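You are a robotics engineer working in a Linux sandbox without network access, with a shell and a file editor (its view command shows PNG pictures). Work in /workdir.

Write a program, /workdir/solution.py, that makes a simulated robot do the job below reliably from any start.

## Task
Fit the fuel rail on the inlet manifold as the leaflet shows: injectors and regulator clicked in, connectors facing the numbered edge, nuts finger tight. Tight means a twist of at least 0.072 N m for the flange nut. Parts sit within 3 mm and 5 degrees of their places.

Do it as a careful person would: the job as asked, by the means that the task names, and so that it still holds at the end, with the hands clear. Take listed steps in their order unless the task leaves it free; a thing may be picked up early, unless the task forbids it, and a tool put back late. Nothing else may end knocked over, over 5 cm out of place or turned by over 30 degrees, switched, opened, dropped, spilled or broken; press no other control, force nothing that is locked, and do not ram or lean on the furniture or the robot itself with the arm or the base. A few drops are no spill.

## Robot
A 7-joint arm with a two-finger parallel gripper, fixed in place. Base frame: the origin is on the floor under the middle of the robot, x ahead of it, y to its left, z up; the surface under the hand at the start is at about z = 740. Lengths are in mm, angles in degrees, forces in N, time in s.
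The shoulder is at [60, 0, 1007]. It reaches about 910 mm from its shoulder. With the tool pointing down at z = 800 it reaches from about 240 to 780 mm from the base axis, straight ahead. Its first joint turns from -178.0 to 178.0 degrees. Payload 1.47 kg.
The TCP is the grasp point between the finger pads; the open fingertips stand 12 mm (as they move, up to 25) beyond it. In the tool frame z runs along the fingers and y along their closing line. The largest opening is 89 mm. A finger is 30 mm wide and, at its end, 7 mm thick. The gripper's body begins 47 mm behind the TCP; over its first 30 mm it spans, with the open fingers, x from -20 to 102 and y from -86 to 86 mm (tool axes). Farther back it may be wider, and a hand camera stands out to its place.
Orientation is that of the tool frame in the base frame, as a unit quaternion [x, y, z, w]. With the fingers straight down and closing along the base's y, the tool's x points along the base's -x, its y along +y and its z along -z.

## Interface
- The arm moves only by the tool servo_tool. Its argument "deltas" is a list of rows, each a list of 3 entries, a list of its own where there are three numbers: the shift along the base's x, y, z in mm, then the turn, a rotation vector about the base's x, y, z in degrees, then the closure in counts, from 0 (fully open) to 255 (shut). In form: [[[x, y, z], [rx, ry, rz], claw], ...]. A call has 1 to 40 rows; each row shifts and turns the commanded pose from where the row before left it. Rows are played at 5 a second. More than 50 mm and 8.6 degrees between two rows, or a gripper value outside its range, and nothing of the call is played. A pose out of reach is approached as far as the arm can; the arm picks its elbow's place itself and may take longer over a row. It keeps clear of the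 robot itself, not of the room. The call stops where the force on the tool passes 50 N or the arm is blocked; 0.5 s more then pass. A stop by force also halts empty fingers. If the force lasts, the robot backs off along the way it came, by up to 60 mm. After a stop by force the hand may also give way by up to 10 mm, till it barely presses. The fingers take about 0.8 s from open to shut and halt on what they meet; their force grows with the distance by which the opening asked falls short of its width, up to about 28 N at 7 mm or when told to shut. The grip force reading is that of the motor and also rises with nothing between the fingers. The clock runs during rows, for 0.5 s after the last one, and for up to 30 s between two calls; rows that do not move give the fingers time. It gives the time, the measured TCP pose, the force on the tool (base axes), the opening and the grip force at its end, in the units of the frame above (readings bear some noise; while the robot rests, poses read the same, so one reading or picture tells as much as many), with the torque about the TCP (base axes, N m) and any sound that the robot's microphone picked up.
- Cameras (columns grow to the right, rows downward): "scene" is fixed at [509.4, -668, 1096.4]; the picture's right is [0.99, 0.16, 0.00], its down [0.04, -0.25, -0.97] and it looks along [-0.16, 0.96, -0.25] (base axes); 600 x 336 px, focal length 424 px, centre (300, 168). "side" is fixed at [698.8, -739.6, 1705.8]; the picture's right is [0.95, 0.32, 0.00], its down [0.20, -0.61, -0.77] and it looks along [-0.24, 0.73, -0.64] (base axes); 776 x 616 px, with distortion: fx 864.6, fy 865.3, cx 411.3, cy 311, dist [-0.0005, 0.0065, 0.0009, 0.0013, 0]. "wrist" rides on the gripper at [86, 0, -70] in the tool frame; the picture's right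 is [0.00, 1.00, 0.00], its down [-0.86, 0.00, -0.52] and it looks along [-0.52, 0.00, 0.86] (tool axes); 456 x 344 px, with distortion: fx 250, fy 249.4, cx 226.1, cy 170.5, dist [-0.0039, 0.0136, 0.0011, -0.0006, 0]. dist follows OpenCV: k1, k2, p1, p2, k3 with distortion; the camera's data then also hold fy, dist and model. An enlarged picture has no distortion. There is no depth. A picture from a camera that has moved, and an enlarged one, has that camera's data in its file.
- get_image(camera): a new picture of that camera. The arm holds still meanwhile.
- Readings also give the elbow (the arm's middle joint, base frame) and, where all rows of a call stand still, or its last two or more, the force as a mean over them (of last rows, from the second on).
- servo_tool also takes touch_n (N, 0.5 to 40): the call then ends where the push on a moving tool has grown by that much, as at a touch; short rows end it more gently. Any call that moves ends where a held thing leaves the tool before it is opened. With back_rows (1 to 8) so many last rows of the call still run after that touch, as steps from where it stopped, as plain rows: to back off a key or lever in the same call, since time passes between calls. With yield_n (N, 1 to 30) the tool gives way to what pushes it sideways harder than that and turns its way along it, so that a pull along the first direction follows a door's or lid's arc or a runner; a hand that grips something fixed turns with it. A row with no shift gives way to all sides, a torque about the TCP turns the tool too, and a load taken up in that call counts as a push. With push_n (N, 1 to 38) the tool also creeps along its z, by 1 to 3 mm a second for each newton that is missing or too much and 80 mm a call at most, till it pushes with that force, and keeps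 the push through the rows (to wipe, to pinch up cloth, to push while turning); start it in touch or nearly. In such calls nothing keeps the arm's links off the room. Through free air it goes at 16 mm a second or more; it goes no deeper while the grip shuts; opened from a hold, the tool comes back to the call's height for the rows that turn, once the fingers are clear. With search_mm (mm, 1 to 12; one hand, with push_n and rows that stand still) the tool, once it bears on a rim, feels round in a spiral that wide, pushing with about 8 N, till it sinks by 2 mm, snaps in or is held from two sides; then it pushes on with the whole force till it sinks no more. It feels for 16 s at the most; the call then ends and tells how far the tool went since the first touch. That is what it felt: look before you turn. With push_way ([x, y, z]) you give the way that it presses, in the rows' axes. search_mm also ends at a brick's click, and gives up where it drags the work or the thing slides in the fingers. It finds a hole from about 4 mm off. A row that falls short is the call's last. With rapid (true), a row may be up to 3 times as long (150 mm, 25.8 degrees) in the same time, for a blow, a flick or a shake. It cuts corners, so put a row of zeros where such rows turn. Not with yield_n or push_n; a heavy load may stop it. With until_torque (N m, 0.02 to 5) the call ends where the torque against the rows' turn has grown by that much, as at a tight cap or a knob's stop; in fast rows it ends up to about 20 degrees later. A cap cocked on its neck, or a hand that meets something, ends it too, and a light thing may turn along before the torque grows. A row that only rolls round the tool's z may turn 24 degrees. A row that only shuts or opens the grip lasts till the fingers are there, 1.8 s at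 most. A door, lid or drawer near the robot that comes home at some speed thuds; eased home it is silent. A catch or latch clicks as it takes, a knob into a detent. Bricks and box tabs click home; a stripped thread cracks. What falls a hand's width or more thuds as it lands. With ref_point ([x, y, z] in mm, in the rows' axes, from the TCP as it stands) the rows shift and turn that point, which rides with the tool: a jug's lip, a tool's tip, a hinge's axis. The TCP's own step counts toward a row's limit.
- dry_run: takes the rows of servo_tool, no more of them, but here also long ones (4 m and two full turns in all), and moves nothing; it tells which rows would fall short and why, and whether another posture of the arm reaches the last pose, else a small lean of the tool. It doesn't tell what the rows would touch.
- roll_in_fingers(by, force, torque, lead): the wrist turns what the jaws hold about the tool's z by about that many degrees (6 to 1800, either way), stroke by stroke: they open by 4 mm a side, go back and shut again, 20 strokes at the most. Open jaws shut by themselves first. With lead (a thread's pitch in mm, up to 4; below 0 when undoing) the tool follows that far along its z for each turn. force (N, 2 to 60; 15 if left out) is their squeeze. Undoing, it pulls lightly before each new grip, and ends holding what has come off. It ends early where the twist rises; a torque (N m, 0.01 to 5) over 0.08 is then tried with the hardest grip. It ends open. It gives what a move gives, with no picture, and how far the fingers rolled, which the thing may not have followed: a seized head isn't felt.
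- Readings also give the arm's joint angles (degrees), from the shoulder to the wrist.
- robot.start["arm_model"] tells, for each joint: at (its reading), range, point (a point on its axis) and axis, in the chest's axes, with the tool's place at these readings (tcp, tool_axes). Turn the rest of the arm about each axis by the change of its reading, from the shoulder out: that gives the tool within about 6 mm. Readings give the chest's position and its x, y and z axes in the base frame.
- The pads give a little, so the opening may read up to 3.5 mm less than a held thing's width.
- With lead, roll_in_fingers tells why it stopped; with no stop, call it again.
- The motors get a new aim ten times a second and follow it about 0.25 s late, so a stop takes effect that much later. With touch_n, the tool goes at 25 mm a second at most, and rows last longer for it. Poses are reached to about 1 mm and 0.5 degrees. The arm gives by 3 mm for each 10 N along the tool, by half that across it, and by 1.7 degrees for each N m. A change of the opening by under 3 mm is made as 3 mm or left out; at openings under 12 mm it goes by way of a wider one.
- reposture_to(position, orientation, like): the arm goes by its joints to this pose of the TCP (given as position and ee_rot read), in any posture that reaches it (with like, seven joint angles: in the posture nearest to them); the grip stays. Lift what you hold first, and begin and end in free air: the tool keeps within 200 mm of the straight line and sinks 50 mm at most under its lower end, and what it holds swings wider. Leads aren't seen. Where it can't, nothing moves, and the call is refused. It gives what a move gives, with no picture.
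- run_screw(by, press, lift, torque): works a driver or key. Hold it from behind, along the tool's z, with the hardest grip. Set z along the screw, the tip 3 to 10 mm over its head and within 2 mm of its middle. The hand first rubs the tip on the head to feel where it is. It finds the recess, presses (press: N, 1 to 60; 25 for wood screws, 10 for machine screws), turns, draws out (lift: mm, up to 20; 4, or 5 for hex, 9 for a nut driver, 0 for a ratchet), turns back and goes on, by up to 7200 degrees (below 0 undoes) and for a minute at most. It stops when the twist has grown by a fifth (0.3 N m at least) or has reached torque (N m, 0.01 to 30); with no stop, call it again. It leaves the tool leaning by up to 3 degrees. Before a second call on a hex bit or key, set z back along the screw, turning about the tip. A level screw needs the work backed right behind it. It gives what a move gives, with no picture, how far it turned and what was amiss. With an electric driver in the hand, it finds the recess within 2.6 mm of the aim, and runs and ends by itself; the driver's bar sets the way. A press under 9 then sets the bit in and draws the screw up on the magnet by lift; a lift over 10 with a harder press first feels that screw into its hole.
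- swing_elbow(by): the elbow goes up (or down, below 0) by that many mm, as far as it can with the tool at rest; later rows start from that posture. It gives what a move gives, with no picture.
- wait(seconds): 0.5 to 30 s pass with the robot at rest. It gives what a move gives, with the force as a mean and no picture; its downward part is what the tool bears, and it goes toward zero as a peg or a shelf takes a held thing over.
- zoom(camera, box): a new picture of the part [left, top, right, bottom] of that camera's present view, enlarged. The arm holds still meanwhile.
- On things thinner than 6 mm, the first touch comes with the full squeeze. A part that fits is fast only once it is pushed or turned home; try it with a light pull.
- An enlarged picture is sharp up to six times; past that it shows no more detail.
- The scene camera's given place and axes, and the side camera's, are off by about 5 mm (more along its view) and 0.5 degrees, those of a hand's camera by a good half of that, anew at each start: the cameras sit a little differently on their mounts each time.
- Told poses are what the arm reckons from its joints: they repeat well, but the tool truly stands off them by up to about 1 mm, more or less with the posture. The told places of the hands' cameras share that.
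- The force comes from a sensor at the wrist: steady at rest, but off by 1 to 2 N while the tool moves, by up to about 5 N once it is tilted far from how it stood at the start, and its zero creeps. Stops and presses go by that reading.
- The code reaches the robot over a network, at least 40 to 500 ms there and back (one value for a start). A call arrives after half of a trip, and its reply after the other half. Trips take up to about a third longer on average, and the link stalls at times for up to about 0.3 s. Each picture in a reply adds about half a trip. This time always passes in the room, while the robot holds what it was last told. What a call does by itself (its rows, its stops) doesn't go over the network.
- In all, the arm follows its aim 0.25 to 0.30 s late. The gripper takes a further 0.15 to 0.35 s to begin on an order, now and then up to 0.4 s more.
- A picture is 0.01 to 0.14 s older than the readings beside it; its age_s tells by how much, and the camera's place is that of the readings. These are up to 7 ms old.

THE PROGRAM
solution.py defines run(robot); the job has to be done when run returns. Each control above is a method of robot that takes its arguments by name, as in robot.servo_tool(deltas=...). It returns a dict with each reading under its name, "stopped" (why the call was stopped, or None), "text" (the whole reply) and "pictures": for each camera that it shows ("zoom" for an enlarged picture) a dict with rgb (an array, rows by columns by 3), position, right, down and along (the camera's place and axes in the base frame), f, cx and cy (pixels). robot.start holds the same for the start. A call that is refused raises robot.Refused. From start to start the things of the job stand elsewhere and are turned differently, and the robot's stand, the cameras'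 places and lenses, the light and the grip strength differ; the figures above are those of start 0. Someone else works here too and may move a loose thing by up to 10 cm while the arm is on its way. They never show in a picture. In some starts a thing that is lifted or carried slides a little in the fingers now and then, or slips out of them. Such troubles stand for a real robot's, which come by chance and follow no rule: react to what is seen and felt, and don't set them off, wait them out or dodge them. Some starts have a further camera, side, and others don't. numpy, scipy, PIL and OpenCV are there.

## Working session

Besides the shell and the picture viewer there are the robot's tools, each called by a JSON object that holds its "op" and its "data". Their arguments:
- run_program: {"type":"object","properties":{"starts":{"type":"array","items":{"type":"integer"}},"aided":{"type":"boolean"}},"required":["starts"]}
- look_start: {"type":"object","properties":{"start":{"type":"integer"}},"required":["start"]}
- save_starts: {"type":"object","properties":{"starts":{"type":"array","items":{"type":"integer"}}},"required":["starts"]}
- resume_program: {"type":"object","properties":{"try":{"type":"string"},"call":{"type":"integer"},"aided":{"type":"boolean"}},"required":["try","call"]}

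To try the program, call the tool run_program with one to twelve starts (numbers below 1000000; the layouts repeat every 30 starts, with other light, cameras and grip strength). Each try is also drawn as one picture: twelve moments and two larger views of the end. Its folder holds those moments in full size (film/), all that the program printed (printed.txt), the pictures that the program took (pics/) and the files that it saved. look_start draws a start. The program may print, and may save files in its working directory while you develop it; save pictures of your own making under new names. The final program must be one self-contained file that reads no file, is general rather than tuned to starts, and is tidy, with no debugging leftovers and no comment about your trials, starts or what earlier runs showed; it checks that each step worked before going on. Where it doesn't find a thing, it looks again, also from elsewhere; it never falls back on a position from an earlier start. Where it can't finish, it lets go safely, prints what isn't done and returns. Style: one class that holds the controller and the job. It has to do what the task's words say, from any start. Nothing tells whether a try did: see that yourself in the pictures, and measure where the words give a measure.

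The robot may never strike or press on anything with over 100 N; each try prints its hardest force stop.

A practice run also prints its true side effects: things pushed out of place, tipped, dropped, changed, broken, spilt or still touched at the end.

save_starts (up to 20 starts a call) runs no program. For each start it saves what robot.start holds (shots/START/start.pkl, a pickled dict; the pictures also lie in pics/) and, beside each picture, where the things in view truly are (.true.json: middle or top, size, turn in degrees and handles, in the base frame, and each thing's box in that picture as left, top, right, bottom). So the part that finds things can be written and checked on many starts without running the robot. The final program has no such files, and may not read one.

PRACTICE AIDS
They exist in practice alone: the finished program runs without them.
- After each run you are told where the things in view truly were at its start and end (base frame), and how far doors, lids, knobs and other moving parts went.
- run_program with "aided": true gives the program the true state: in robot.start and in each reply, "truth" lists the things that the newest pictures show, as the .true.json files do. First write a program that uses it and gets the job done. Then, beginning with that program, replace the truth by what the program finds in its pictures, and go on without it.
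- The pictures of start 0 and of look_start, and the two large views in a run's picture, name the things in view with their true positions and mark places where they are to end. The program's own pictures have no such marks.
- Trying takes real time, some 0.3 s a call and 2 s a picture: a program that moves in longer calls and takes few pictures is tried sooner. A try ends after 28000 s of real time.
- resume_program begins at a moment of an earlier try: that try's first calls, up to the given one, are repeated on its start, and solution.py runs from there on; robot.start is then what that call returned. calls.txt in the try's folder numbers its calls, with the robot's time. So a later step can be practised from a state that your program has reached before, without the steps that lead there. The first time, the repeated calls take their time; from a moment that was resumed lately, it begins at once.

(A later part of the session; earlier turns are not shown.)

```bash
cd /workdir && wc -l job.py && sed -n 1,420p job.py
```

```text
1725 job.py
"""Fits the fuel rail on the inlet manifold: injectors, spacers, rail, nuts, regulator.

Lengths are in mm and angles in degrees. A pose is a 4 x 4 matrix in the base frame.
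Everything is found and measured with the wrist camera.
"""
import re
from itertools import product
from types import SimpleNamespace as Record

import cv2
import numpy as np
from numpy.linalg import inv, norm
from scipy.optimize import least_squares
from scipy.sparse.csgraph import dijkstra
from scipy.spatial.transform import Rotation


# ---------------------------------------------------------------- geometry

def shift(x=0.0, y=0.0, z=0.0):
    x, y, z = np.broadcast_arrays(x, y, z)
    pose = np.tile(np.eye(4), x.shape + (1, 1))
    pose[..., :3, 3] = np.stack([x, y, z], -1)
    return pose


def turn(x=0.0, y=0.0, z=0.0):
    """The rotation with this rotation vector."""
    vector = np.stack(np.broadcast_arrays(x, y, z), -1)
    pose = np.tile(np.eye(4), vector.shape[:-1] + (1, 1))
    matrices = Rotation.from_rotvec(vector.reshape(-1, 3), degrees=True).as_matrix()
    pose[..., :3, :3] = matrices.reshape(vector.shape + (3,))
    return pose


def frame(x, y, z, origin=(0, 0, 0)):
    pose = np.eye(4)
    pose[:3] = np.column_stack([x, y, z, origin])
    return pose


def apply(pose, points):
    points = np.asarray(points, float)
    if points.ndim == 1:
        return pose[..., :3, :3] @ points + pose[..., :3, 3]
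    return points @ np.swapaxes(pose[..., :3, :3], -1, -2) + pose[..., None, :3, 3]


def spin(start, goal):
    """The rotation vector that leads from one pose's orientation to another's."""
    relative = goal[..., :3, :3] @ np.swapaxes(start[..., :3, :3], -1, -2)
    return Rotation.from_matrix(relative).as_rotvec(degrees=True)


def unit(vector):
    return vector / (norm(vector, axis=-1, keepdims=True) + 1e-12)


def heading(vector):
    return np.degrees(np.arctan2(vector[..., 1], vector[..., 0]))


def wrap(angle):
    return (angle + 180) % 360 - 180


def ramp(value, low, high):
    return np.clip((value - low) / (high - low), 0, 1)


def downward(yaw, lean=0.0):
    """The tool pointing down with its camera toward yaw, its tip leaning the same way."""
    return turn(z=yaw) @ turn(y=-np.asarray(lean, float)) @ turn(x=180)


# ---------------------------------------------------------------- shapes

def box(colour, x, y, z, pose=np.eye(4)):
    limits = np.array([x, y, z], float)
    return Record(colour=colour, round=False, half=np.ptp(limits, axis=1) / 2,
                  pose=pose @ shift(*limits.mean(1)), corners=apply(pose, list(product(x, y, z))))


def rod(colour, z, radius, pose=np.eye(4), top=None, sides=32):
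    """A cylinder along z, or a cone if its top has another radius."""
    radii = (radius, radius if top is None else top)
    angles = np.linspace(0, 2 * np.pi, sides, endpoint=False)
    corners = [(r * np.cos(a), r * np.sin(a), h) for r, h in zip(radii, z) for a in angles]
    return Record(colour=colour, round=True, half=np.array([max(radii), (z[1] - z[0]) / 2]),
                  pose=pose @ shift(z=np.mean(z)), corners=apply(pose, corners))


def distance(solid, pose, columns):
    """How far points, given as columns, lie outside a solid of a thing that has this pose."""
    back = inv(pose @ solid.pose)
    local = back[:3, :3] @ columns + back[:3, 3:]
    if solid.round:
        local = np.array([norm(local[:2], axis=0), local[2]])
    excess = abs(local) - solid.half[:, None]
    return norm(np.maximum(excess, 0), axis=0) + np.minimum(excess.max(0), 0)


TABLE = 740.0
UP = np.array([0.0, 0.0, 1.0])

# The manifold's frame lies on the table under the middle of the row of bosses: x runs from
# boss 1 to boss 4 and -y points at the numbered edge. A fitted part has the same axes.
BOSSES = [np.array([x, 0, 45]) for x in (-144.75, -48.25, 48.25, 144.75)]
STUDS = [np.array([x, 32.2, 133.5]) for x in (-96.5, 96.5)]
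POST_TOP, SPACER_TOP, TAB_TOP = 94.0, 114.0, 119.0
PILOT, PITCH = 7.2, 1.25  # how far a nut slides on before its thread takes, and the thread's pitch
TWIST = 0.12  # N m: finger tight, with a margin
TABS = [np.array([x, 32.2, 32]) for x in (-96.5, 96.5)]
SOCKET = np.array([169.3, 0, 44])
RAIL_SEAT = (0, 0, SPACER_TOP - 26)

SHAPES = {
    'injector': [
        rod('grey', (0, 3), 4.9, top=6.25), rod('grey', (3, 12.6), 6.25), rod('grey', (12.6, 27.3), 10.5),
        rod('green', (27.3, 44.4), 10.5), rod('green', (44.4, 50.1), 10.5, top=5.8),
        rod('green', (50.1, 61.4), 5.8), rod('black', (61.4, 63.5), 7), rod('green', (63.5, 67), 5.7),
        box('green', (-7.45, 7.45), (-5.75, 5.75), (8, 26.1), shift(z=32.1) @ turn(x=62.4))],
    'regulator': [
        rod('gold', (0, 11), 6.1), rod('gold', (11, 16), 6.5, top=18.8), rod('gold', (16, 26), 18.8),
        rod('gold', (26, 30.5), 21), rod('gold', (30.5, 43), 18.7), rod('gold', (43, 45), 18.7, top=16),
        rod('gold', (45, 48.5), 16, top=3), rod('gold', (48.5, 61.5), 2.5)],
    'spacer': [rod('grey', (0, 20), 9.5)],
    'nut': [rod('grey', (0, 2), 8.2), rod('grey', (2, 10), 6.9)],
    'rail': [
        box('red', (-189, 185), (-11, 11), (12, 32)),
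        rod('red', (32, 44), 11, shift(SOCKET[0])),
        rod('inlet', (189, 216), 5, shift(z=22) @ turn(y=-90)),
        *[rod('red', (0, 12), 10.5, shift(x)) for x, _, _ in BOSSES],
        *[box('red', (x - 11, x + 11), (11, y), (26, 32)) for x, y, _ in TABS],
        *[rod('red', (26, 32), 11, shift(x, y)) for x, y, _ in TABS]],
    'injector block': [box('wood', (-62, 62), (-58, 58), (0, 22))],
    'regulator block': [box('wood', (-40, 40), (-40, 40), (0, 22))],
    'leaflet': [
        box('paper', (-210, 210), (0, 3), (0, 306), turn(x=-30)),
        box('foot', (-210, 210), (3, 193), (0, 2))],
    'manifold': [
        box('blue', (-222, 222), (-33, 101), (0, 8)), box('cast', (-193, 193), (-19, 72), (8, 20)),
        box('cast', (-183, 183), (118, 127), (30, 101)),
        *[rod('cast', (8, 12), 5, shift(x, y)) for x in (-213, 213) for y in (-23, 91)],
        *[rod('cast', (20, z), 13.3, shift(x)) for x, _, z in BOSSES],
        *[rod('cast', (20, 72), 19, shift(x, 40)) for x, _, _ in BOSSES],
        *[rod('cast', (32, 118), 20, shift(x, 0, 65) @ turn(x=-90)) for x, _, _ in BOSSES],
        *[rod('cast', (20, POST_TOP), 8, shift(x, y)) for x, y, _ in STUDS],
        *[rod('cast', (POST_TOP, z), 4, shift(x, y)) for x, y, z in STUDS]]}
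CORNERS = {kind: np.vstack([s.corners for s in solids]) for kind, solids in SHAPES.items()}
BOUNDS = {kind: box(None, *zip(points.min(0), points.max(0))) for kind, points in CORNERS.items()}
MIDDLE = {kind: (points.min(0) + points.max(0)) / 2 for kind, points in CORNERS.items()}
MIDDLE['injector'][1] = MIDDLE['rail'][1] = 0
RADIUS = {kind: norm(points - MIDDLE[kind], axis=1).max() for kind, points in CORNERS.items()}

# How each kind is searched for: how many there are, its colours, the height at which these
# lie, the turns to try and the ways in which it can rest.
UPRIGHT = [np.eye(4)]
LOOKS = {
    'manifold': Record(count=1, tries=3, colours=['blue'], height=8, yaws=range(0, 360, 3), rests=UPRIGHT),
    'injector block': Record(count=1, tries=4, colours=['wood'], height=22, yaws=range(0, 180, 6), rests=UPRIGHT),
    'regulator block': Record(count=1, tries=4, colours=['wood'], height=22, yaws=range(0, 90, 6), rests=UPRIGHT),
    'rail': Record(count=1, tries=3, colours=['red'], height=28, yaws=range(0, 360, 3),
                   rests=[turn(), turn(x=-38), turn(x=90), turn(y=-1.9) @ turn(x=180)]),
    'regulator': Record(count=1, tries=3, colours=['gold'], height=21, yaws=range(0, 360, 12),
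                        rests=[turn(y=tilt) for tilt in (90, 51, 133, 0, 180)]),
    'injector': Record(count=4, tries=8, colours=['green', 'grey'], height=11, yaws=range(0, 360, 10),
                       rests=[turn(y=90) @ turn(z=-roll) for roll in (0, 55, 90, 125, 180)] + [turn(x=62)])}

# On an end, nuts and spacers are told apart by the height and the radius of their bore's mouth.
TINY = {'spacer': (20, 5.5), 'nut': (10, 4.4)}

# On their side, they are known by their edges: the height of the axis, the score that counts as
# a find, and prisms (from, to, radius, facets that face up, weight).
ON_SIDE = {'spacer': (9.5, 0.5, [(0, 20, 9.5, 12, 1)]),
           'nut': (6.6, 0.4, [(0, 1.3, 8.2, 12, 0.25), (1.3, 10, 7.6, 3, 1)])}

# Where the fingers can pinch each kind: a point and the closing directions in its own frame,
# its width there, and what it costs to choose that pinch.
AROUND = turn(z=np.arange(0, 360, 15))[:, :3, 0]
NEAR_X, NEAR_Y = (turn(z=np.add.outer((0, 180), (0, -5, 5, -10, 10)).ravel())[:, :3, axis] for axis in (0, 1))
Y, Z = np.eye(3)[1:]
ANY_YAW = turn(z=np.arange(0, 360, 30))
PINCHES = {
    'injector': [((0, -8.2, 39), NEAR_Y, 37.4, 0), ((0, 0, 31), NEAR_X, 21, 0),
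                 ((0, 0, 20), AROUND, 21, 6), ((0, 0, 33.5), [Z, -Z], 67, 8), ((0, 0, 56), AROUND, 12, 14)],
    'regulator': [((0, 0, 28.3), AROUND, 42, 0), ((0, 0, 30.75), [Z, -Z], 61.5, 14)],
    'spacer': [((0, 0, 13), AROUND, 19, 0)],
    'nut': [((0, 0, 7), AROUND, 13.8, 0), ((0, 0, 1), AROUND, 16.4, 10)],
    'rail': [((x, 0, 22), [Y, -Y], 22, abs(x) / 6) for x in (0, -20, 20, -45, 45)]
            + [((0, 0, 13), [Y, -Y], 22, 4), ((0, 10, 22), [Z, -Z], 20, 0)]}

# The holes of the injector block, and the radius of every hole that a part plugs into.
HOLES = [(4 + x, y, 22) for x in (-30, 30) for y in (-29, 29)]
BORE = 7.5

# The parts that plug in, and how deep they go.
DEPTHS = {'injector': 12.6, 'regulator': 10.5}


def thing(kind, pose, fixed=False):
    return Record(kind=kind, pose=pose, fixed=fixed, score=1.0, doubt=0.0, moves=0, askew=False)


def middle(item):
    return apply(item.pose, MIDDLE[item.kind])


def resting(kind, attitude):
    """The pose of a thing that rests on z = 0 in this attitude, its middle over the origin."""
    pose = attitude @ shift(*-MIDDLE[kind])
    return shift(z=-apply(pose, CORNERS[kind])[:, 2].min()) @ pose


# ---------------------------------------------------------------- the hand

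FULL_GAP = 88.8
SWIVEL = 99  # the first joint's limit, which keeps the arm off the pole on its stand
STEEPEST = 75  # the tool's greatest lean near the table
STILL = [(np.zeros(3), np.zeros(3))]
CAMERA = frame([0, 1, 0], [-0.8562, 0, -0.5166], [-0.5166, 0, 0.8562], [86, 0, -70])


def jiggle():
    """Rows that circle and twist a little, and end where they began."""
    steps = np.arange(37)
    size = ramp(np.minimum(steps, steps[::-1]), 0, 6)
    shifts = 1.3 * size[:, None] * turn(z=40 * steps)[:, :3, 0]
    twists = 0.6 * np.outer(size * np.sin(steps * np.pi / 6), UP)
    return list(zip(np.diff(shifts, axis=0), np.diff(twists, axis=0)))


def fingertip(gap):
    """How far the fingertips stand beyond the TCP."""
    return np.sqrt(55 ** 2 - (gap / 2 - 8.9) ** 2) - 30.04


def hand_balls(gap):
    """Balls (x, y, z, radius) in the tool's frame that cover the hand."""
    tip, inner = fingertip(gap), gap / 2
    finger = [(x, inner + 3.5, tip - 3.5 - back, 4) for x in np.linspace(-11.5, 11.5, 5)
              for back in np.linspace(0, 33, 7)]
    finger += [(x, inner + 9, tip - 12.5 - back, 5) for x in (-3.5, 3.5) for back in range(0, 29, 7)]
    finger += [(x, inner + 11.5, tip - 46, 8) for x in (-8, 0, 8)]
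    knuckle = (inner + 20, tip - 58)
    elbow = (np.interp(gap, (19, 47, 89), (52, 64, 78)), -np.interp(gap, (19, 47, 89), (50, 58, 74)))
    finger += [(0, y, z, 12) for y, z in np.linspace(knuckle, elbow, 4)]
    finger += [(0, y, z, 15) for y, z in np.linspace(elbow, (45, -100), 4)[1:]]
    body = [(x, y, -59, 14) for x in (-12, 12) for y in np.linspace(-38, 38, 5)]
    body += [(0, y, -92, 33) for y in (-22, 22)] + [(0, y, -135, 46) for y in (-10, 10)]
    body += [(0, 0, -180, 50), (0, 0, -225, 52)] + [(-45, y, z, 15) for y in (-7, 7) for z in (-91, -103, -116)]
    body += [(91, 0, -83, 24), (70, 0, -95, 15), (50, 0, -106, 15)]
    return np.vstack([finger, np.array(finger) * [1, -1, 1, 1], body])


def headroom(tool, gap):
    """How far the hand stays above the table."""
    balls = hand_balls(gap)
    return (apply(tool, balls[:, :3])[:, 2] - balls[:, 3]).min() - TABLE


def part_balls(kind):
    """Balls (x, y, z, radius) in a part's frame that cover it."""
    balls = []
    for solid in SHAPES[kind]:
        half = solid.half[[0, 0, 1]] if solid.round else solid.half
        longest = half.argmax()
        radius = np.sort(half)[1]
        for along in np.linspace(-1, 1, int(half[longest] / radius) * 2 - 1) * (half[longest] - radius):
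            balls.append([*apply(solid.pose, np.eye(3)[longest] * along), radius + 2])
    return np.array(balls)


# ---------------------------------------------------------------- pictures

def project(view, points):
    local = (np.asarray(points, float) - view.pose[:3, 3]) @ view.pose[:3, :3]
    return local[..., :2] / np.maximum(local[..., 2:], 5) * view.f + view.centre


def sample(image, view, points):
    """The image's values where a list or a grid of points appears in the view."""
    pixels = project(view, points).astype(np.float32)
    values = cv2.remap(image, np.atleast_2d(pixels[..., 0]), np.atleast_2d(pixels[..., 1]), cv2.INTER_LINEAR)
    return values.reshape(pixels.shape[:-1])


def paint(image, pixels, value):
    hull = cv2.convexHull(np.round(np.clip(pixels, -3e4, 3e4) * 8).astype(np.int32))
    cv2.fillConvexPoly(image, hull, value, shift=3)


def table_colour(pictures):
    pixels = np.vstack([cv2.blur(rgb.astype(np.float32), (5, 5)).reshape(-1, 3) for rgb in pictures])
    red, green, blue = pixels.T
    dull_green = (green > 1.1 * red) & (green < 1.5 * red) & (green > 1.1 * blue) & (green > 35)
    return np.median(pixels[dull_green], axis=0) if dull_green.any() else np.median(pixels, axis=0)


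def classify(rgb, table):
    """For each colour, a map from 0 to 1. The table's colour sets the white balance."""
    balanced = cv2.GaussianBlur(rgb.astype(np.float32), (0, 0), 0.7) * np.float32([64, 80, 70] / table)
    logs = np.log(balanced + 3)
    a, b = logs[..., 0] - logs[..., 1], logs[..., 2] - logs[..., 1]
    grey = ramp(np.hypot(a, b), 0.19, 0.09)
    return {'green': np.maximum(ramp(a, -0.35, -0.65), ramp(a, -0.25, -0.35) * ramp(balanced[..., 1] - balanced[..., 0], 28, 44)),
            'red': ramp(a, 0.3, 0.55),
            'gold': ramp(b, -0.4, -0.62) * ramp(a, -0.2, -0.05),
            'wood': ramp(a - b, 0.1, 0.26) * ramp(a, -0.02, 0.08) * ramp(a, 0.45, 0.35) * ramp(b, -0.5, -0.4),
            'blue': ramp(b - a, 0.08, 0.24) * ramp(b, 0, 0.06),
            'table': ramp(np.hypot(a + 0.2, b + 0.12), 0.16, 0.1) * ramp(balanced[..., 1], 25, 35),
            'grey': grey, 'paper': ramp(a, -0.14, -0.06) * ramp(balanced.mean(2), 62, 82),
            'light': balanced.mean(2),
            'green tint': -a, 'grey tint': a, 'red tint': a, 'gold tint': a - 2 * b}


def mosaic(views, masks, colours, grid):
    """Colour maps over a level grid of points, from the views that look down most steeply."""
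    total = np.full(grid.shape[:2], 1e-9, np.float32)
    maps = {colour: np.zeros_like(total) for colour in colours}
    for view, mask in zip(views, masks):
        weight = sample(mask, view, grid) * unit(view.pose[:3, 3] - grid)[..., 2].astype(np.float32) ** 20
        total += weight
        for colour in colours:
            maps[colour] += weight * sample(view.maps[colour], view, grid)
    return {colour: maps[colour] / total for colour in colours}


def level_grid(centre, half, step):
    offsets = np.arange(-round(half / step), round(half / step) + 1) * step
    x, y = np.meshgrid(offsets, offsets)
    return centre + np.stack([x, y, 0 * x], -1)


def stencil(kind, pose, step):
    """For each colour of a thing seen from above: weights, positive on it and negative around it."""
    rim = max(2, round(np.clip(RADIUS[kind] / 8, 4, 12) / step))
    half = int(RADIUS[kind] / step) + rim
    labels = np.zeros((2 * half + 1,) * 2, np.uint8)
    colours = LOOKS[kind].colours
    for solid in sorted(SHAPES[kind], key=lambda s: (pose @ s.pose)[2, 3]):
        label = colours.index(solid.colour) + 1 if solid.colour in colours else 0
        paint(labels, apply(pose, solid.corners)[:, :2] / step + half, label)
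    weights = {}
    for label, colour in enumerate(colours, 1):
        inside = np.float32(labels == label)
        around = cv2.dilate(inside, cv2.getStructuringElement(cv2.MORPH_ELLIPSE, (2 * rim + 1,) * 2)) - inside
        weights[colour] = (inside / inside.sum() - around / around.sum()) / (1 if label == 1 else 4)
    return weights


def outline(view, item, colours):
    """Points on the visible outline of a thing's colours, with their outward normals."""
    eye = view.pose[:3, 3]
    labels = np.zeros_like(view.seen)
    edges = {colour: [] for colour in colours}
    for solid in sorted(SHAPES[item.kind], key=lambda s: -norm((item.pose @ s.pose)[:3, 3] - eye)):
        corners = apply(item.pose, solid.corners)
        pixels = project(view, corners)
        paint(labels, pixels, colours.index(solid.colour) + 1 if solid.colour in colours else 0)
        if solid.colour in colours:
            starts = corners[cv2.convexHull(np.float32(pixels), returnPoints=False)[:, 0]]
            sides = np.roll(starts, -1, 0) - starts
            normals = unit(np.cross(sides, starts - eye))
            normals *= np.sign(((starts - corners.mean(0)) * normals).sum(1))[:, None]
            marks = np.concatenate([[0], np.cumsum(norm(sides, axis=1))])
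            along = np.arange(0, marks[-1], np.clip(RADIUS[item.kind] / 40, 0.7, 3))
            index = np.searchsorted(marks, along, 'right') - 1
            points = starts[index] + unit(sides[index]) * (along - marks[index])[:, None]
            edges[solid.colour].append(np.hstack([points, normals[index]]))
    for label, colour in enumerate(colours, 1):
        points, normals = np.hsplit(np.vstack(edges[colour]), 2)
        margin = normals * max(0.8, 1.5 * norm(middle(item) - eye) / view.f)
        own = np.float32(labels == label)
        keep = (sample(own, view, points - margin) > 0.5) & (sample(own, view, points + margin) < 0.5)
        keep &= np.minimum(sample(view.open, view, points + margin), sample(view.open, view, points - margin)) > 0.9
        if keep.any():
            yield colour, points[keep], normals[keep]


def colour_edges(profiles):
    """Where along each profile a colour map ends, and how clearly."""
    sums = np.cumsum(profiles - 0.5, axis=1) - 0.002 * abs(np.arange(41) - 20)
    peak = sums.max(1)
    return sums.argmax(1) + 0.5, ramp(peak, 0, 4) * ramp(peak - sums[:, -1], 0, 4)


def tint_edges(profiles):
    """Where along each profile a tint falls most steeply, and how clearly."""
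    fall = -np.gradient(cv2.GaussianBlur(profiles, (9, 3), 1.5), axis=1) * np.hanning(61)[10:-10]
    crest = np.maximum(fall - 0.6 * fall.max(1, keepdims=True), 0) + 1e-9
    return crest @ np.arange(41) / crest.sum(1), ramp(fall.max(1), 0.004, 0.02)


def fit(item, views, slack, reach=6.0, axes=np.eye(4), colours=None, sharp=False):
    """Moves a thing's pose until its outline lies on the colour edges, and scores the result.

    slack: how far it may be off along and about the three axes. sharp: for close views.
    """
    colours = colours or LOOKS[item.kind].colours
    basis = np.kron(np.eye(2), axes[:3, :3])
    stiffness = np.diag(1 / np.square(slack))
    moved = np.zeros(6)
    item.score = 0.0
    for span in np.geomspace(reach, max(1.5, reach / 5), 9):
        centre = middle(item)
        rows, errors, weights, scores = [], [], [], []
        for view in views:
            pixel = norm(centre - view.pose[:3, 3]) / view.f
            steps = np.linspace(-1, 1, 41) * max(span, 2.5 * pixel)
            for colour, points, normals in outline(view, item, colours):
                profiles = sample(view.maps[colour + ' tint' * sharp], view, points[:, None] + normals[:, None] * steps[:, None])
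                edges, quality = tint_edges(profiles) if sharp else colour_edges(profiles)
                share = 1.0 if colour == colours[0] else 0.3
                rows.append(np.hstack([normals, np.radians(np.cross(points - centre, normals))]) @ basis)
                errors.append(np.interp(edges, np.arange(41), steps))
                inliers = quality / (1 + (errors[-1] / (0.4 * steps[-1])) ** 2)
                weights.append(share * inliers / (0.5 + pixel) ** 2)
                if share == 1:
                    scores.append(inliers if sharp else profiles[:, :18].mean(1) - profiles[:, 23:].mean(1))
```

```bash
cd /workdir && sed -n 420,830p job.py
```

```text
                    scores.append(inliers if sharp else profiles[:, :18].mean(1) - profiles[:, 23:].mean(1))
        if not scores:
            break
        rows, errors, weights = np.vstack(rows), np.concatenate(errors), np.concatenate(weights)
        step = np.linalg.solve(rows.T * weights @ rows + stiffness, rows.T @ (weights * errors) - stiffness @ moved)
        moved += step
        step = basis @ step
        item.pose = shift(*(centre + step[:3])) @ turn(*step[3:]) @ shift(*-centre) @ item.pose
        item.score = float(np.concatenate(scores).mean())
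    return item


def settle(item, views):
    """Fits a lying part closely, and lets it rest on the table where it nearly does."""
    fit(item, views, (5, 5, 3, 10, 10, 20), 2.5, sharp=True)
    axis, centre = item.pose[:3, 2], middle(item)
    if abs(axis[2]) < 0.08:
        level = turn(*np.degrees(axis[2]) * np.cross(UP, axis))
        item.pose = shift(*centre) @ level @ shift(*-centre) @ item.pose
        fit(item, views, (5, 5, 3, 10, 0.01, 20), 2.0, turn(z=heading(axis)), sharp=True)
    hover = apply(item.pose, CORNERS[item.kind])[:, 2].min() - TABLE
    if abs(hover) < 4:
        item.pose = shift(z=-hover) @ item.pose


def evidence(item, views):
    """How many more pixels of a thing's main colour than of others lie where its pose puts that colour."""
    total = 0.0
    colour = LOOKS[item.kind].colours[0]
    for view in views:
        mask = np.zeros_like(view.open)
        for solid in sorted(SHAPES[item.kind], key=lambda s: -norm((item.pose @ s.pose - view.pose)[:3, 3])):
            paint(mask, project(view, apply(item.pose, solid.corners)), float(solid.colour == colour))
        total += (mask * view.open * (view.maps[colour] - 0.35)).sum()
    return total


def spots(maps, step):
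    """Maps of how much each point looks like a nut or a spacer on the table, and how bright it is."""
    def around(image, radius):
        offsets = np.int32(np.round(radius / step * turn(z=np.arange(16) * 22.5)[:, :2, 0]))
        return np.array([np.roll(image, offset, (0, 1)) for offset in offsets])

    light, tint = (cv2.GaussianBlur(image, (0, 0), 1 / step) for image in (np.log(maps['light'] + 5), maps['grey tint']))
    scores = []
    for radius in (3, 6):
        brighter = around(light, radius) - around(light, 14)
        contrast = np.minimum(abs(brighter), 0.4) + 3 * np.clip(around(tint, radius) - around(tint, 14), 0, 0.25)
        scores.append(np.sort(contrast, axis=0)[4] * ramp(around(maps['grey'], radius).mean(0), 0.2, 0.7))
    bare = around(maps['table'] + maps['wood'] + maps['blue'] + 0.3 * maps['grey'], 15).mean(0)
    return np.mean(scores, axis=0) * ramp(bare, 0.15, 0.55), brighter.mean(0)


def ring(view, centre, radius, reach, sign=1):
    """The centre of a level circle near a point, or None. sign: 1 if it is darker inside, else -1."""
    step = 0.15
    grid = level_grid(centre, radius + reach + 1.5, step)
    light = view.maps['light']
    image = cv2.GaussianBlur(np.log(sample(light, view, grid) + 10), (0, 0), 1.2)
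    slopes = np.gradient(image)[::-1]
    strength = np.hypot(*slopes)
    offsets = level_grid(np.zeros(3), radius + 1, step)
    band = np.exp(-0.5 * ((norm(offsets, axis=2) - radius) / 0.3) ** 2)
    kernels = np.float32(unit(offsets) * band[..., None] / band.sum())
    votes = sign * sum(cv2.matchTemplate(np.float32(slopes[i] / (strength + np.percentile(strength, 90) + 1e-6)),
                                         kernels[..., i].copy(), cv2.TM_CCORR) for i in (0, 1))
    row, column = np.array(np.unravel_index(votes.argmax(), votes.shape)) + len(offsets) // 2
    centre = grid[row, column]
    spokes = turn(z=np.arange(0, 360, 4))[:, :3, 0]
    design = np.column_stack([spokes[:, :2], np.ones(len(spokes))])
    steps = np.linspace(-0.9, 0.9, 45)
    for _ in range(2):
        profile = sample(light, view, centre + spokes[:, None] * (radius + steps)[:, None])
        rise = np.maximum(sign * np.gradient(profile, axis=1), 0)
        rise = np.maximum(rise - rise.max(1, keepdims=True) / 2, 0) + 1e-9
        edges = rise @ steps / rise.sum(1)
        weights = np.ones(len(edges))
        for _ in range(8):
            answer = np.linalg.lstsq(design * weights[:, None], edges * weights, rcond=None)[0]
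            errors = edges - design @ answer
            weights = 1 / np.sqrt(1 + (errors / 0.08) ** 2)
        centre, radius = centre + [answer[0], answer[1], 0], radius + answer[2]
    whole = sample(view.seen, view, centre + spokes * radius).mean() > 0.7
    return centre if whole and votes.max() > 0.2 and np.median(abs(errors)) < 0.15 else None


def on_side(kind, views, point, floor):
    """The nut or spacer on its side that best explains the edges near a point. From a score of 1 it is a find."""
    height, enough, prisms = ON_SIDE[kind]
    marks, weights = [], []
    for start, end, radius, facets, weight in prisms:
        first, last = (apply(turn(z=np.linspace(90, 270, facets + 1)), (radius, 0, z)) for z in (start, end))
        lengthwise = list(zip(first, last))[::1 if facets == 3 else facets]
        for a, b in [*zip(first, first[1:]), *zip(last, last[1:]), *lengthwise]:
            marks += [(mark, mark + (b - a) / 99) for mark in np.linspace(a, b, round(2 * norm(b - a)), endpoint=False)]
            weights += [weight] * (len(marks) - len(weights))
    marks, weights = np.array(marks), np.array(weights)[:, None] / sum(weights)
    step, size = 0.4, 40
    centre = np.array([point[0], point[1], floor + height])
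    grid = level_grid(centre, 36, step)
    poses = shift(*centre) @ turn(z=np.arange(0, 360, 6)) @ turn(y=90) @ shift(*-MIDDLE[kind])
    scores = np.zeros((len(poses), *np.subtract(grid.shape[:2], 2 * size)))
    for view in views:
        down, right = np.gradient(cv2.GaussianBlur(np.log(sample(view.maps['light'], view, grid) + 10), (0, 0), 0.8), step)
        slopes = (right + 1j * down) ** 2 / (right ** 2 + down ** 2 + 0.08 ** 2)
        slopes = cv2.GaussianBlur(np.float32(np.dstack([slopes.real, slopes.imag])), (0, 0), 0.8)
        eye = view.pose[:3, 3]
        for pose, score in zip(poses, scores):
            rays = apply(pose, marks) - eye
            points, ahead = np.swapaxes(eye - centre + rays * (centre[2] - eye[2]) / rays[..., 2:], 0, 1)
            columns, rows = np.clip(np.int32(np.round(points[:, :2].T / step)) + size, 0, 2 * size)
            template = np.zeros((2 * size + 1, 2 * size + 1, 2), np.float32)
            np.add.at(template, (rows, columns), -weights * turn(z=2 * heading(ahead - points))[:, :2, 0])
            score += cv2.matchTemplate(slopes, template, cv2.TM_CCORR) / len(views)
    best, row, column = np.unravel_index(scores.argmax(), scores.shape)
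    item = thing(kind, shift(*grid[row + size, column + size] - centre) @ poses[best])
    item.score = scores.max() / enough
    return item


class FuelRailJob:
    """The controller and the job. A step that goes wrong raises RuntimeError and is tried again."""

    def __init__(self, robot):
        self.robot = robot
        self.arm = {key: np.array(value, float) for key, value in robot.start['arm_model'].items()}
        self.chest = np.array(robot.start['chest position'])
        self.shoulder = self.chest + self.arm['point'][0]
        self.lens = robot.start['pictures']['wrist']
        self.mount = np.eye(4)
        self.table = self.bench = self.manifold = self.held = self.slipped_at = None
        self.things, self.mirages, self.misses = [], [], []
        self.claw = self.tries = 0
        self.clicked = False
        self.note(robot.start)

    # ------------------------------------------------------------ the arm and its room

    def note(self, reply):
        self.reply = reply
        self.tool = shift(*reply['position'])
        self.tool[:3, :3] = Rotation.from_quat(reply['ee_rot']).as_matrix()
        self.gap = reply['finger_gap']
        for sound in re.findall('snap|click|pop', str(reply.get('heard'))):
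            self.clicked = sound != 'pop'
        if self.held and self.held.firm and (abs(self.gap - self.held.width) > 2.5 or 'left the tool' in str(reply['stopped'])):
            self.held.firm, self.slipped_at = False, self.tool[:3, 3]
            raise RuntimeError(f'the {self.held.kind} slipped')
        return reply['stopped']

    def bearing(self, point):
        return heading(point - self.shoulder)

    def polar(self, bearing, radius, height):
        """The shift to a point given around the arm's first joint."""
        angle = np.radians(bearing)
        return shift(self.shoulder[0] + radius * np.cos(angle), self.shoulder[1] + radius * np.sin(angle), height)

    def forward(self, joints):
        """Tool poses, joint points and joint axes for rows of joint angles."""
        link = np.tile(shift(*self.chest), (len(joints), 1, 1))
        points, axes = [], []
        for angles, point, axis in zip((joints - self.arm['at']).T, self.arm['point'], unit(self.arm['axis'])):
            points.append(apply(link, point))
            axes.append(link[:, :3, :3] @ axis)
            link = link @ shift(*point) @ turn(*np.outer(axis, angles)) @ shift(*-point)
        return link @ frame(*self.arm['tool_axes'], self.arm['tcp']), np.stack(points, 1), np.stack(axes, 1)

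    def solve(self, poses):
        """Joint angles with the elbow up, and how strained they are (infinite out of reach)."""
        joints = np.tile([0.0, 20, 0, 105, 0, 60, 0], (len(poses), 1))
        joints[:, 0] = self.bearing(poses[:, :3, 3])
        yaws = heading(np.stack([poses[:, 0, 0] - poses[:, 1, 1], poses[:, 1, 0] + poses[:, 0, 1]], -1))
        joints[:, 6] = wrap(joints[:, 0] - yaws)
        for step in range(24):
            tools, points, axes = self.forward(joints)
            error = np.hstack([(poses - tools)[:, :3, 3] / 300, np.radians(spin(tools, poses))])
            columns = np.concatenate([np.cross(axes, tools[:, None, :3, 3] - points) / 300, axes], 2)
            jacobian = np.swapaxes(columns, 1, 2)
            change = np.zeros_like(joints)
            change[:, 2] = -0.4 * np.radians(joints[:, 2]) * (step < 17)
            wanted = error[..., None] - jacobian @ change[..., None]
            change += (columns @ np.linalg.solve(jacobian @ columns + 1e-3 * np.eye(6), wanted))[..., 0]
            joints += np.degrees(change / np.maximum(1, abs(change).max(1, keepdims=True) / 0.35))
        joints[:, 6] = wrap(joints[:, 6])
        swivel, roll, twist = abs(joints[:, [0, 4, 6]].T)
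        elbow, wrist = joints[:, 3], joints[:, 5]
        strain = 6 * (ramp(elbow, 135, 178) + ramp(elbow, 35, 15) + ramp(wrist, 45, 15) + ramp(roll, 60, 120))
        strain += 4 * ramp(twist, 130, 165) + 8 * ramp(twist, 160, 170) + twist / 90 + 6 * ramp(swivel, 85, SWIVEL)
        fine = (norm(error, axis=1) < 0.004) & (15 < elbow) & (elbow < 178) & (15 < wrist) & (wrist < 150)
        return joints, np.where(fine & (swivel < SWIVEL) & (roll < 120) & (twist < 170), strain, np.inf)

    def room(self, points, radii, things):
        """How far each ball stays from the things, up to 30 mm."""
        columns, radii = points.reshape(-1, 3).T.copy(), np.broadcast_to(radii, points.shape[:-1]).ravel()
        room = np.full(len(radii), 30.0)
        for item in things:
            near = np.flatnonzero(distance(BOUNDS[item.kind], item.pose, columns) < radii + 30)
            if len(near):
                close = columns[:, near]
                least = np.min([distance(solid, item.pose, close) for solid in SHAPES[item.kind]], axis=0)
                room[near] = np.minimum(room[near], least - radii[near])
        return room.reshape(points.shape[:-1])

    def others(self, item):
        return [other for other in self.things if other is not item]

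    def clearance(self, poses, gap, things, laden=False):
        """The room left around the hand, and if laden around what it holds, at each pose."""
        balls = hand_balls(gap)
        if laden and self.held:
            load = part_balls(self.held.kind)
            balls = np.vstack([balls, np.column_stack([apply(self.held.grip, load[:, :3]), load[:, 3]])])
        points = apply(poses, balls[:, :3])
        above = points[..., 2] - balls[:, 3] - TABLE + np.where(balls[:, 3] < 6, 8, 0)
        return np.minimum(self.room(points, balls[:, 3], things), above).min(1)

    def arm_clearance(self, joints):
        _, points, _ = self.forward(joints)
        centres = np.swapaxes(np.linspace(points[:, 3], points[:, 4], 6), 0, 1)
        return np.minimum(self.room(centres, 65, self.things), centres[..., 2] - 65 - TABLE).min(1)

    def way_out(self, tools, gap, things, aslant=False):
        """For each pose, the shift to where the hand stands free, and the least room on that way.

        The way leads straight up or, if aslant and there is more room so, back along the fingers.
        """
        shifts, rooms = np.zeros((len(tools), 3)), np.zeros(len(tools))
        for ways in (np.tile(UP, (len(tools), 1)), -tools[:, :3, 2])[:1 + aslant]:
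            between_pads = abs((ways * tools[:, :3, 1]).sum(1)) < 0.2
            going = np.flatnonzero((rooms < 8) & (between_pads | (not aslant)))
            lengths, least = np.zeros((2, len(tools)))
            least[going] = 30
            for length in (8, 18, 30, 42, 60, 80, 105):
                room = self.clearance(shift(*length * ways[going].T) @ tools[going], gap, things)
                lengths[going], least[going] = length, np.minimum(least[going], room)
                going = going[(room > rooms[going]) & ((length < 40) | (room < 14))]
                if not len(going):
                    break
            better = least > rooms
            shifts[better], rooms[better] = (ways * lengths[:, None])[better], least[better]
        return shifts, rooms

    def rate(self, poses, gap, things, costs=0.0, most=40, enter=None):
        """What each pose costs for tight room and strain. The cheapest are judged, the rest cost infinity.

        enter: the hand must also be free to come to it, 'straight' from above or 'aslant'.
        """
        costs, rated = costs + np.zeros(len(poses)), np.full(len(poses), np.inf)
        wanted = np.flatnonzero(np.isfinite(costs))
        room = self.clearance(poses[wanted], gap, things)
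        costs[wanted] += np.where(room > 0.5, 12 * ramp(room, 6, 0.5) + 2 * ramp(room, 20, 6), np.inf)
        order = np.argsort(costs)[:np.isfinite(costs).sum()]
        for first in range(0, len(order), 100):
            batch = order[first:first + 100]
            joints, strain = self.solve(poses[batch])
            rated[batch] = np.where(self.arm_clearance(joints) > 10, costs[batch] + strain, np.inf)
            batch = batch[np.isfinite(rated[batch])]
            if enter and len(batch):
                shifts, room = self.way_out(poses[batch], gap, things, enter == 'aslant')
                free = (room > 1) & np.isfinite(self.solve(shift(*shifts.T) @ poses[batch])[1])
                rated[batch] += np.where(free, 3 * ramp(room, 10, 5) + 12 * ramp(room, 5, 1), np.inf)
            if np.isfinite(rated).sum() >= most:
                break
        return rated

    # ------------------------------------------------------------ moving

    def play(self, rows, **options):
        """Plays rows of (shift, turn) and tells why they stopped, if they did."""
        for first in range(0, len(rows), 40):
            deltas = [[np.float64(move).tolist(), np.float64(twist).tolist(), self.claw]
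                      for move, twist in rows[first:first + 40]]
            stopped = self.note(self.robot.servo_tool(deltas=deltas, **options))
            if stopped:
                return stopped
        return None

    def follow(self, path, step=40.0, **options):
        rows, here = [], self.tool
        for goal in path:
            move, twist = (goal - here)[:3, 3], spin(here, goal)
            count = int(max(norm(move) / step, norm(twist) / 8)) + 1
            rows += [(move / count, twist / count)] * count
            here = goal
        return self.play(rows + STILL, **options)

    def set_gap(self, gap):
        self.claw = int(np.clip(round(255 * (1 - gap / FULL_GAP)), 0, 255))
        self.play(STILL)

    def spread(self, gap):
        """Sets the empty hand's opening, and first goes up if the fingers would meet something."""
        sweep = np.linspace(self.gap, gap, int(abs(gap - self.gap) / 12) + 2)[1:]
        if abs(gap - self.gap) > 2 and min(self.clearance(self.tool[None], g, self.things)[0] for g in sweep) < 5:
            self.travel(self.lookout(self.bearing(self.tool[:3, 3])))
        self.set_gap(gap)

    def lower(self, depth, force, step=1.0):
        """Goes down until a touch of this force, and tells whether there was one."""
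        count = int(np.ceil(abs(depth) / step))
        return self.play([(-UP * depth / count, 0 * UP)] * count + STILL, touch_n=force) is not None

    def move_by(self, offset):
        goal = shift(*offset) @ self.tool
        stopped = self.follow([goal], step=15)
        if stopped and 'blocked' in stopped:
            self.reposture(goal)
        elif stopped:
            raise RuntimeError(f'stopped on the way out: {stopped}')

    def rise(self, height):
        self.move_by(height * UP)

    def route(self, goal):
        """The shortest clear path to a pose, by way of raised and sidelong poses where they are needed."""
        stops = [self.tool, goal]
        for end in stops[:2]:
            bearing = self.bearing(end[:3, 3])
            yaw = bearing - np.clip(self.solve(end[None])[0][0, 6], -120, 120)
            stops += [shift(z=rise) @ end for rise in (25, 50, 90, 140, 200, 270)] + [end @ shift(z=-70)]
            stops += [shift(*side) @ end for side in apply(turn(z=bearing + np.arange(90, 271, 45)), (100, 0, 10))]
            stops += [self.polar(bearing, 420, z) @ downward(yaw) for z in (920, 1000, 1090)]
        stops = np.array(stops)
        joints, strain = self.solve(stops)
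        strain[:2] = 0
        lengths = norm(stops[:, None, :3, 3] - stops[:, :3, 3], axis=2) + 20 + strain + strain[:, None]
        if self.held:
            loads = apply(inv(self.manifold.pose), apply(stops @ self.held.grip, MIDDLE[self.held.kind]))
            x, y, _ = np.linspace(loads[:, None], loads[None], 20).T
            lengths *= 1 + 3 * ((abs(x) < 235) & (-45 < y) & (y < 140)).mean(2)
        end_room = self.clearance(stops[:2], self.gap, self.things, True) - 2
        legs = {}

        def leg(a, b):
            straight = norm(stops[a, :2, 3] - stops[b, :2, 3]) < 1 and norm(spin(stops[a], stops[b])) < 1
            count = int(max(abs(joints[a] - joints[b]).max() / 3, norm((stops[a] - stops[b])[:3, 3]) / 15)) + 2
            angles = np.linspace(joints[a], joints[b], count)
            path = self.forward(angles)[0]
            path[:, 2, 3] = np.linspace(stops[a, 2, 3], stops[b, 2, 3], count)
            path[-1] = stops[b]
            needed = np.full(count, 22.0)
            for end, room in zip(stops, end_room):
                away = norm((path - end)[:, :2, 3], axis=1) + abs(spin(path, end)).max(1)
                needed = np.minimum(needed, room + away / 6)
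            if (self.clearance(path, self.gap, self.things, True) < needed).any() or self.arm_clearance(angles).min() < 5:
                lengths[a, b] = np.inf
            return path[-1:] if straight else path[::-2][::-1]

        while True:
            before = dijkstra(lengths, indices=0, return_predecessors=True)[1]
            if before[1] < 0:
                raise RuntimeError('no clear way for the hand')
            steps = [(before[1], 1)]
            while steps[0][0]:
                steps.insert(0, (before[steps[0][0]], steps[0][0]))
            legs.update({step: leg(*step) for step in steps if step not in legs})
            if all(np.isfinite(lengths[step]) for step in steps):
                return [pose for step in steps for pose in legs[step]]

    def travel(self, goal, mend=True):
        """Goes to a pose by a clear path, and mends the posture if the elbow has drifted to the side."""
        stopped = self.follow(self.route(goal), step=30 if self.held else 48)
        if stopped:
            raise RuntimeError(f'stopped on the way: {stopped}')
        swivel, shoulder, drift = self.reply['joint angles'][:3]
        if abs(drift) > (20 if abs(swivel) < 88 else 6) and not self.held:
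            if goal[2, 3] > 1000:
                self.reposture(goal)
            elif abs(drift) > 45 and mend:
                self.travel(self.lookout(self.bearing(goal[:3, 3])))
                self.travel(goal, mend=False)
            elif abs(shoulder) > 12:
                self.note(self.robot.swing_elbow(by=150))
        if norm((goal - self.tool)[:3, 3]) > 5 or norm(spin(self.tool, goal)) > 3:
            raise RuntimeError('the arm fell short')

    def reposture(self, goal):
        """Moves by the joints to a pose, into the plain posture with the elbow up."""
        self.note(self.robot.reposture_to(position=goal[:3, 3].tolist(),
                                          orientation=Rotation.from_matrix(goal[:3, :3]).as_quat().tolist(),
                                          like=self.solve(goal[None])[0][0].tolist()))

    def lookout(self, bearing):
        """A pose high over the table from which the camera looks outward."""
        bearing = np.clip(bearing, 6 - SWIVEL, SWIVEL - 6)
        return self.polar(bearing, 460, 1085) @ downward(bearing, 28)

    # ------------------------------------------------------------ seeing

    def picture(self, point=None, half=None):
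        """A view from the wrist camera, enlarged to half mm around a point if one is given."""
        size = np.array(self.lens['rgb'].shape[1::-1], float)
        centre, extent = size / 2, size / 2
        if point is not None:
            local = apply(inv(self.tool @ CAMERA), point)
            extent = extent * np.clip(self.lens['f'] * half / local[2] / extent[1], 1 / 6, 1)
            centre = local[:2] / local[2] * self.lens['f'] + [self.lens['cx'], self.lens['cy']]
            centre = np.clip(centre, extent, size - extent)
        shot = self.robot.zoom(camera='wrist', box=[*map(float, centre - extent), *map(float, centre + extent)])
        return self.develop(shot['pictures']['zoom'], self.tool, self.gap)

    def develop(self, picture, tool, gap):
        """A view: the picture's colour maps, its camera and where the hand doesn't cover it."""
        told = frame(picture['right'], picture['down'], picture['along'], picture['position'])
        view = Record(rgb=picture['rgb'], told=told, pose=told @ self.mount, f=picture['f'],
                      centre=np.array([picture['cx'], picture['cy']]),
                      seen=np.ones(picture['rgb'].shape[:2], np.float32))
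        balls = hand_balls(gap)
        centres = apply(tool, balls[:, :3])
        depths = apply(inv(view.pose), centres)[:, 2]
```

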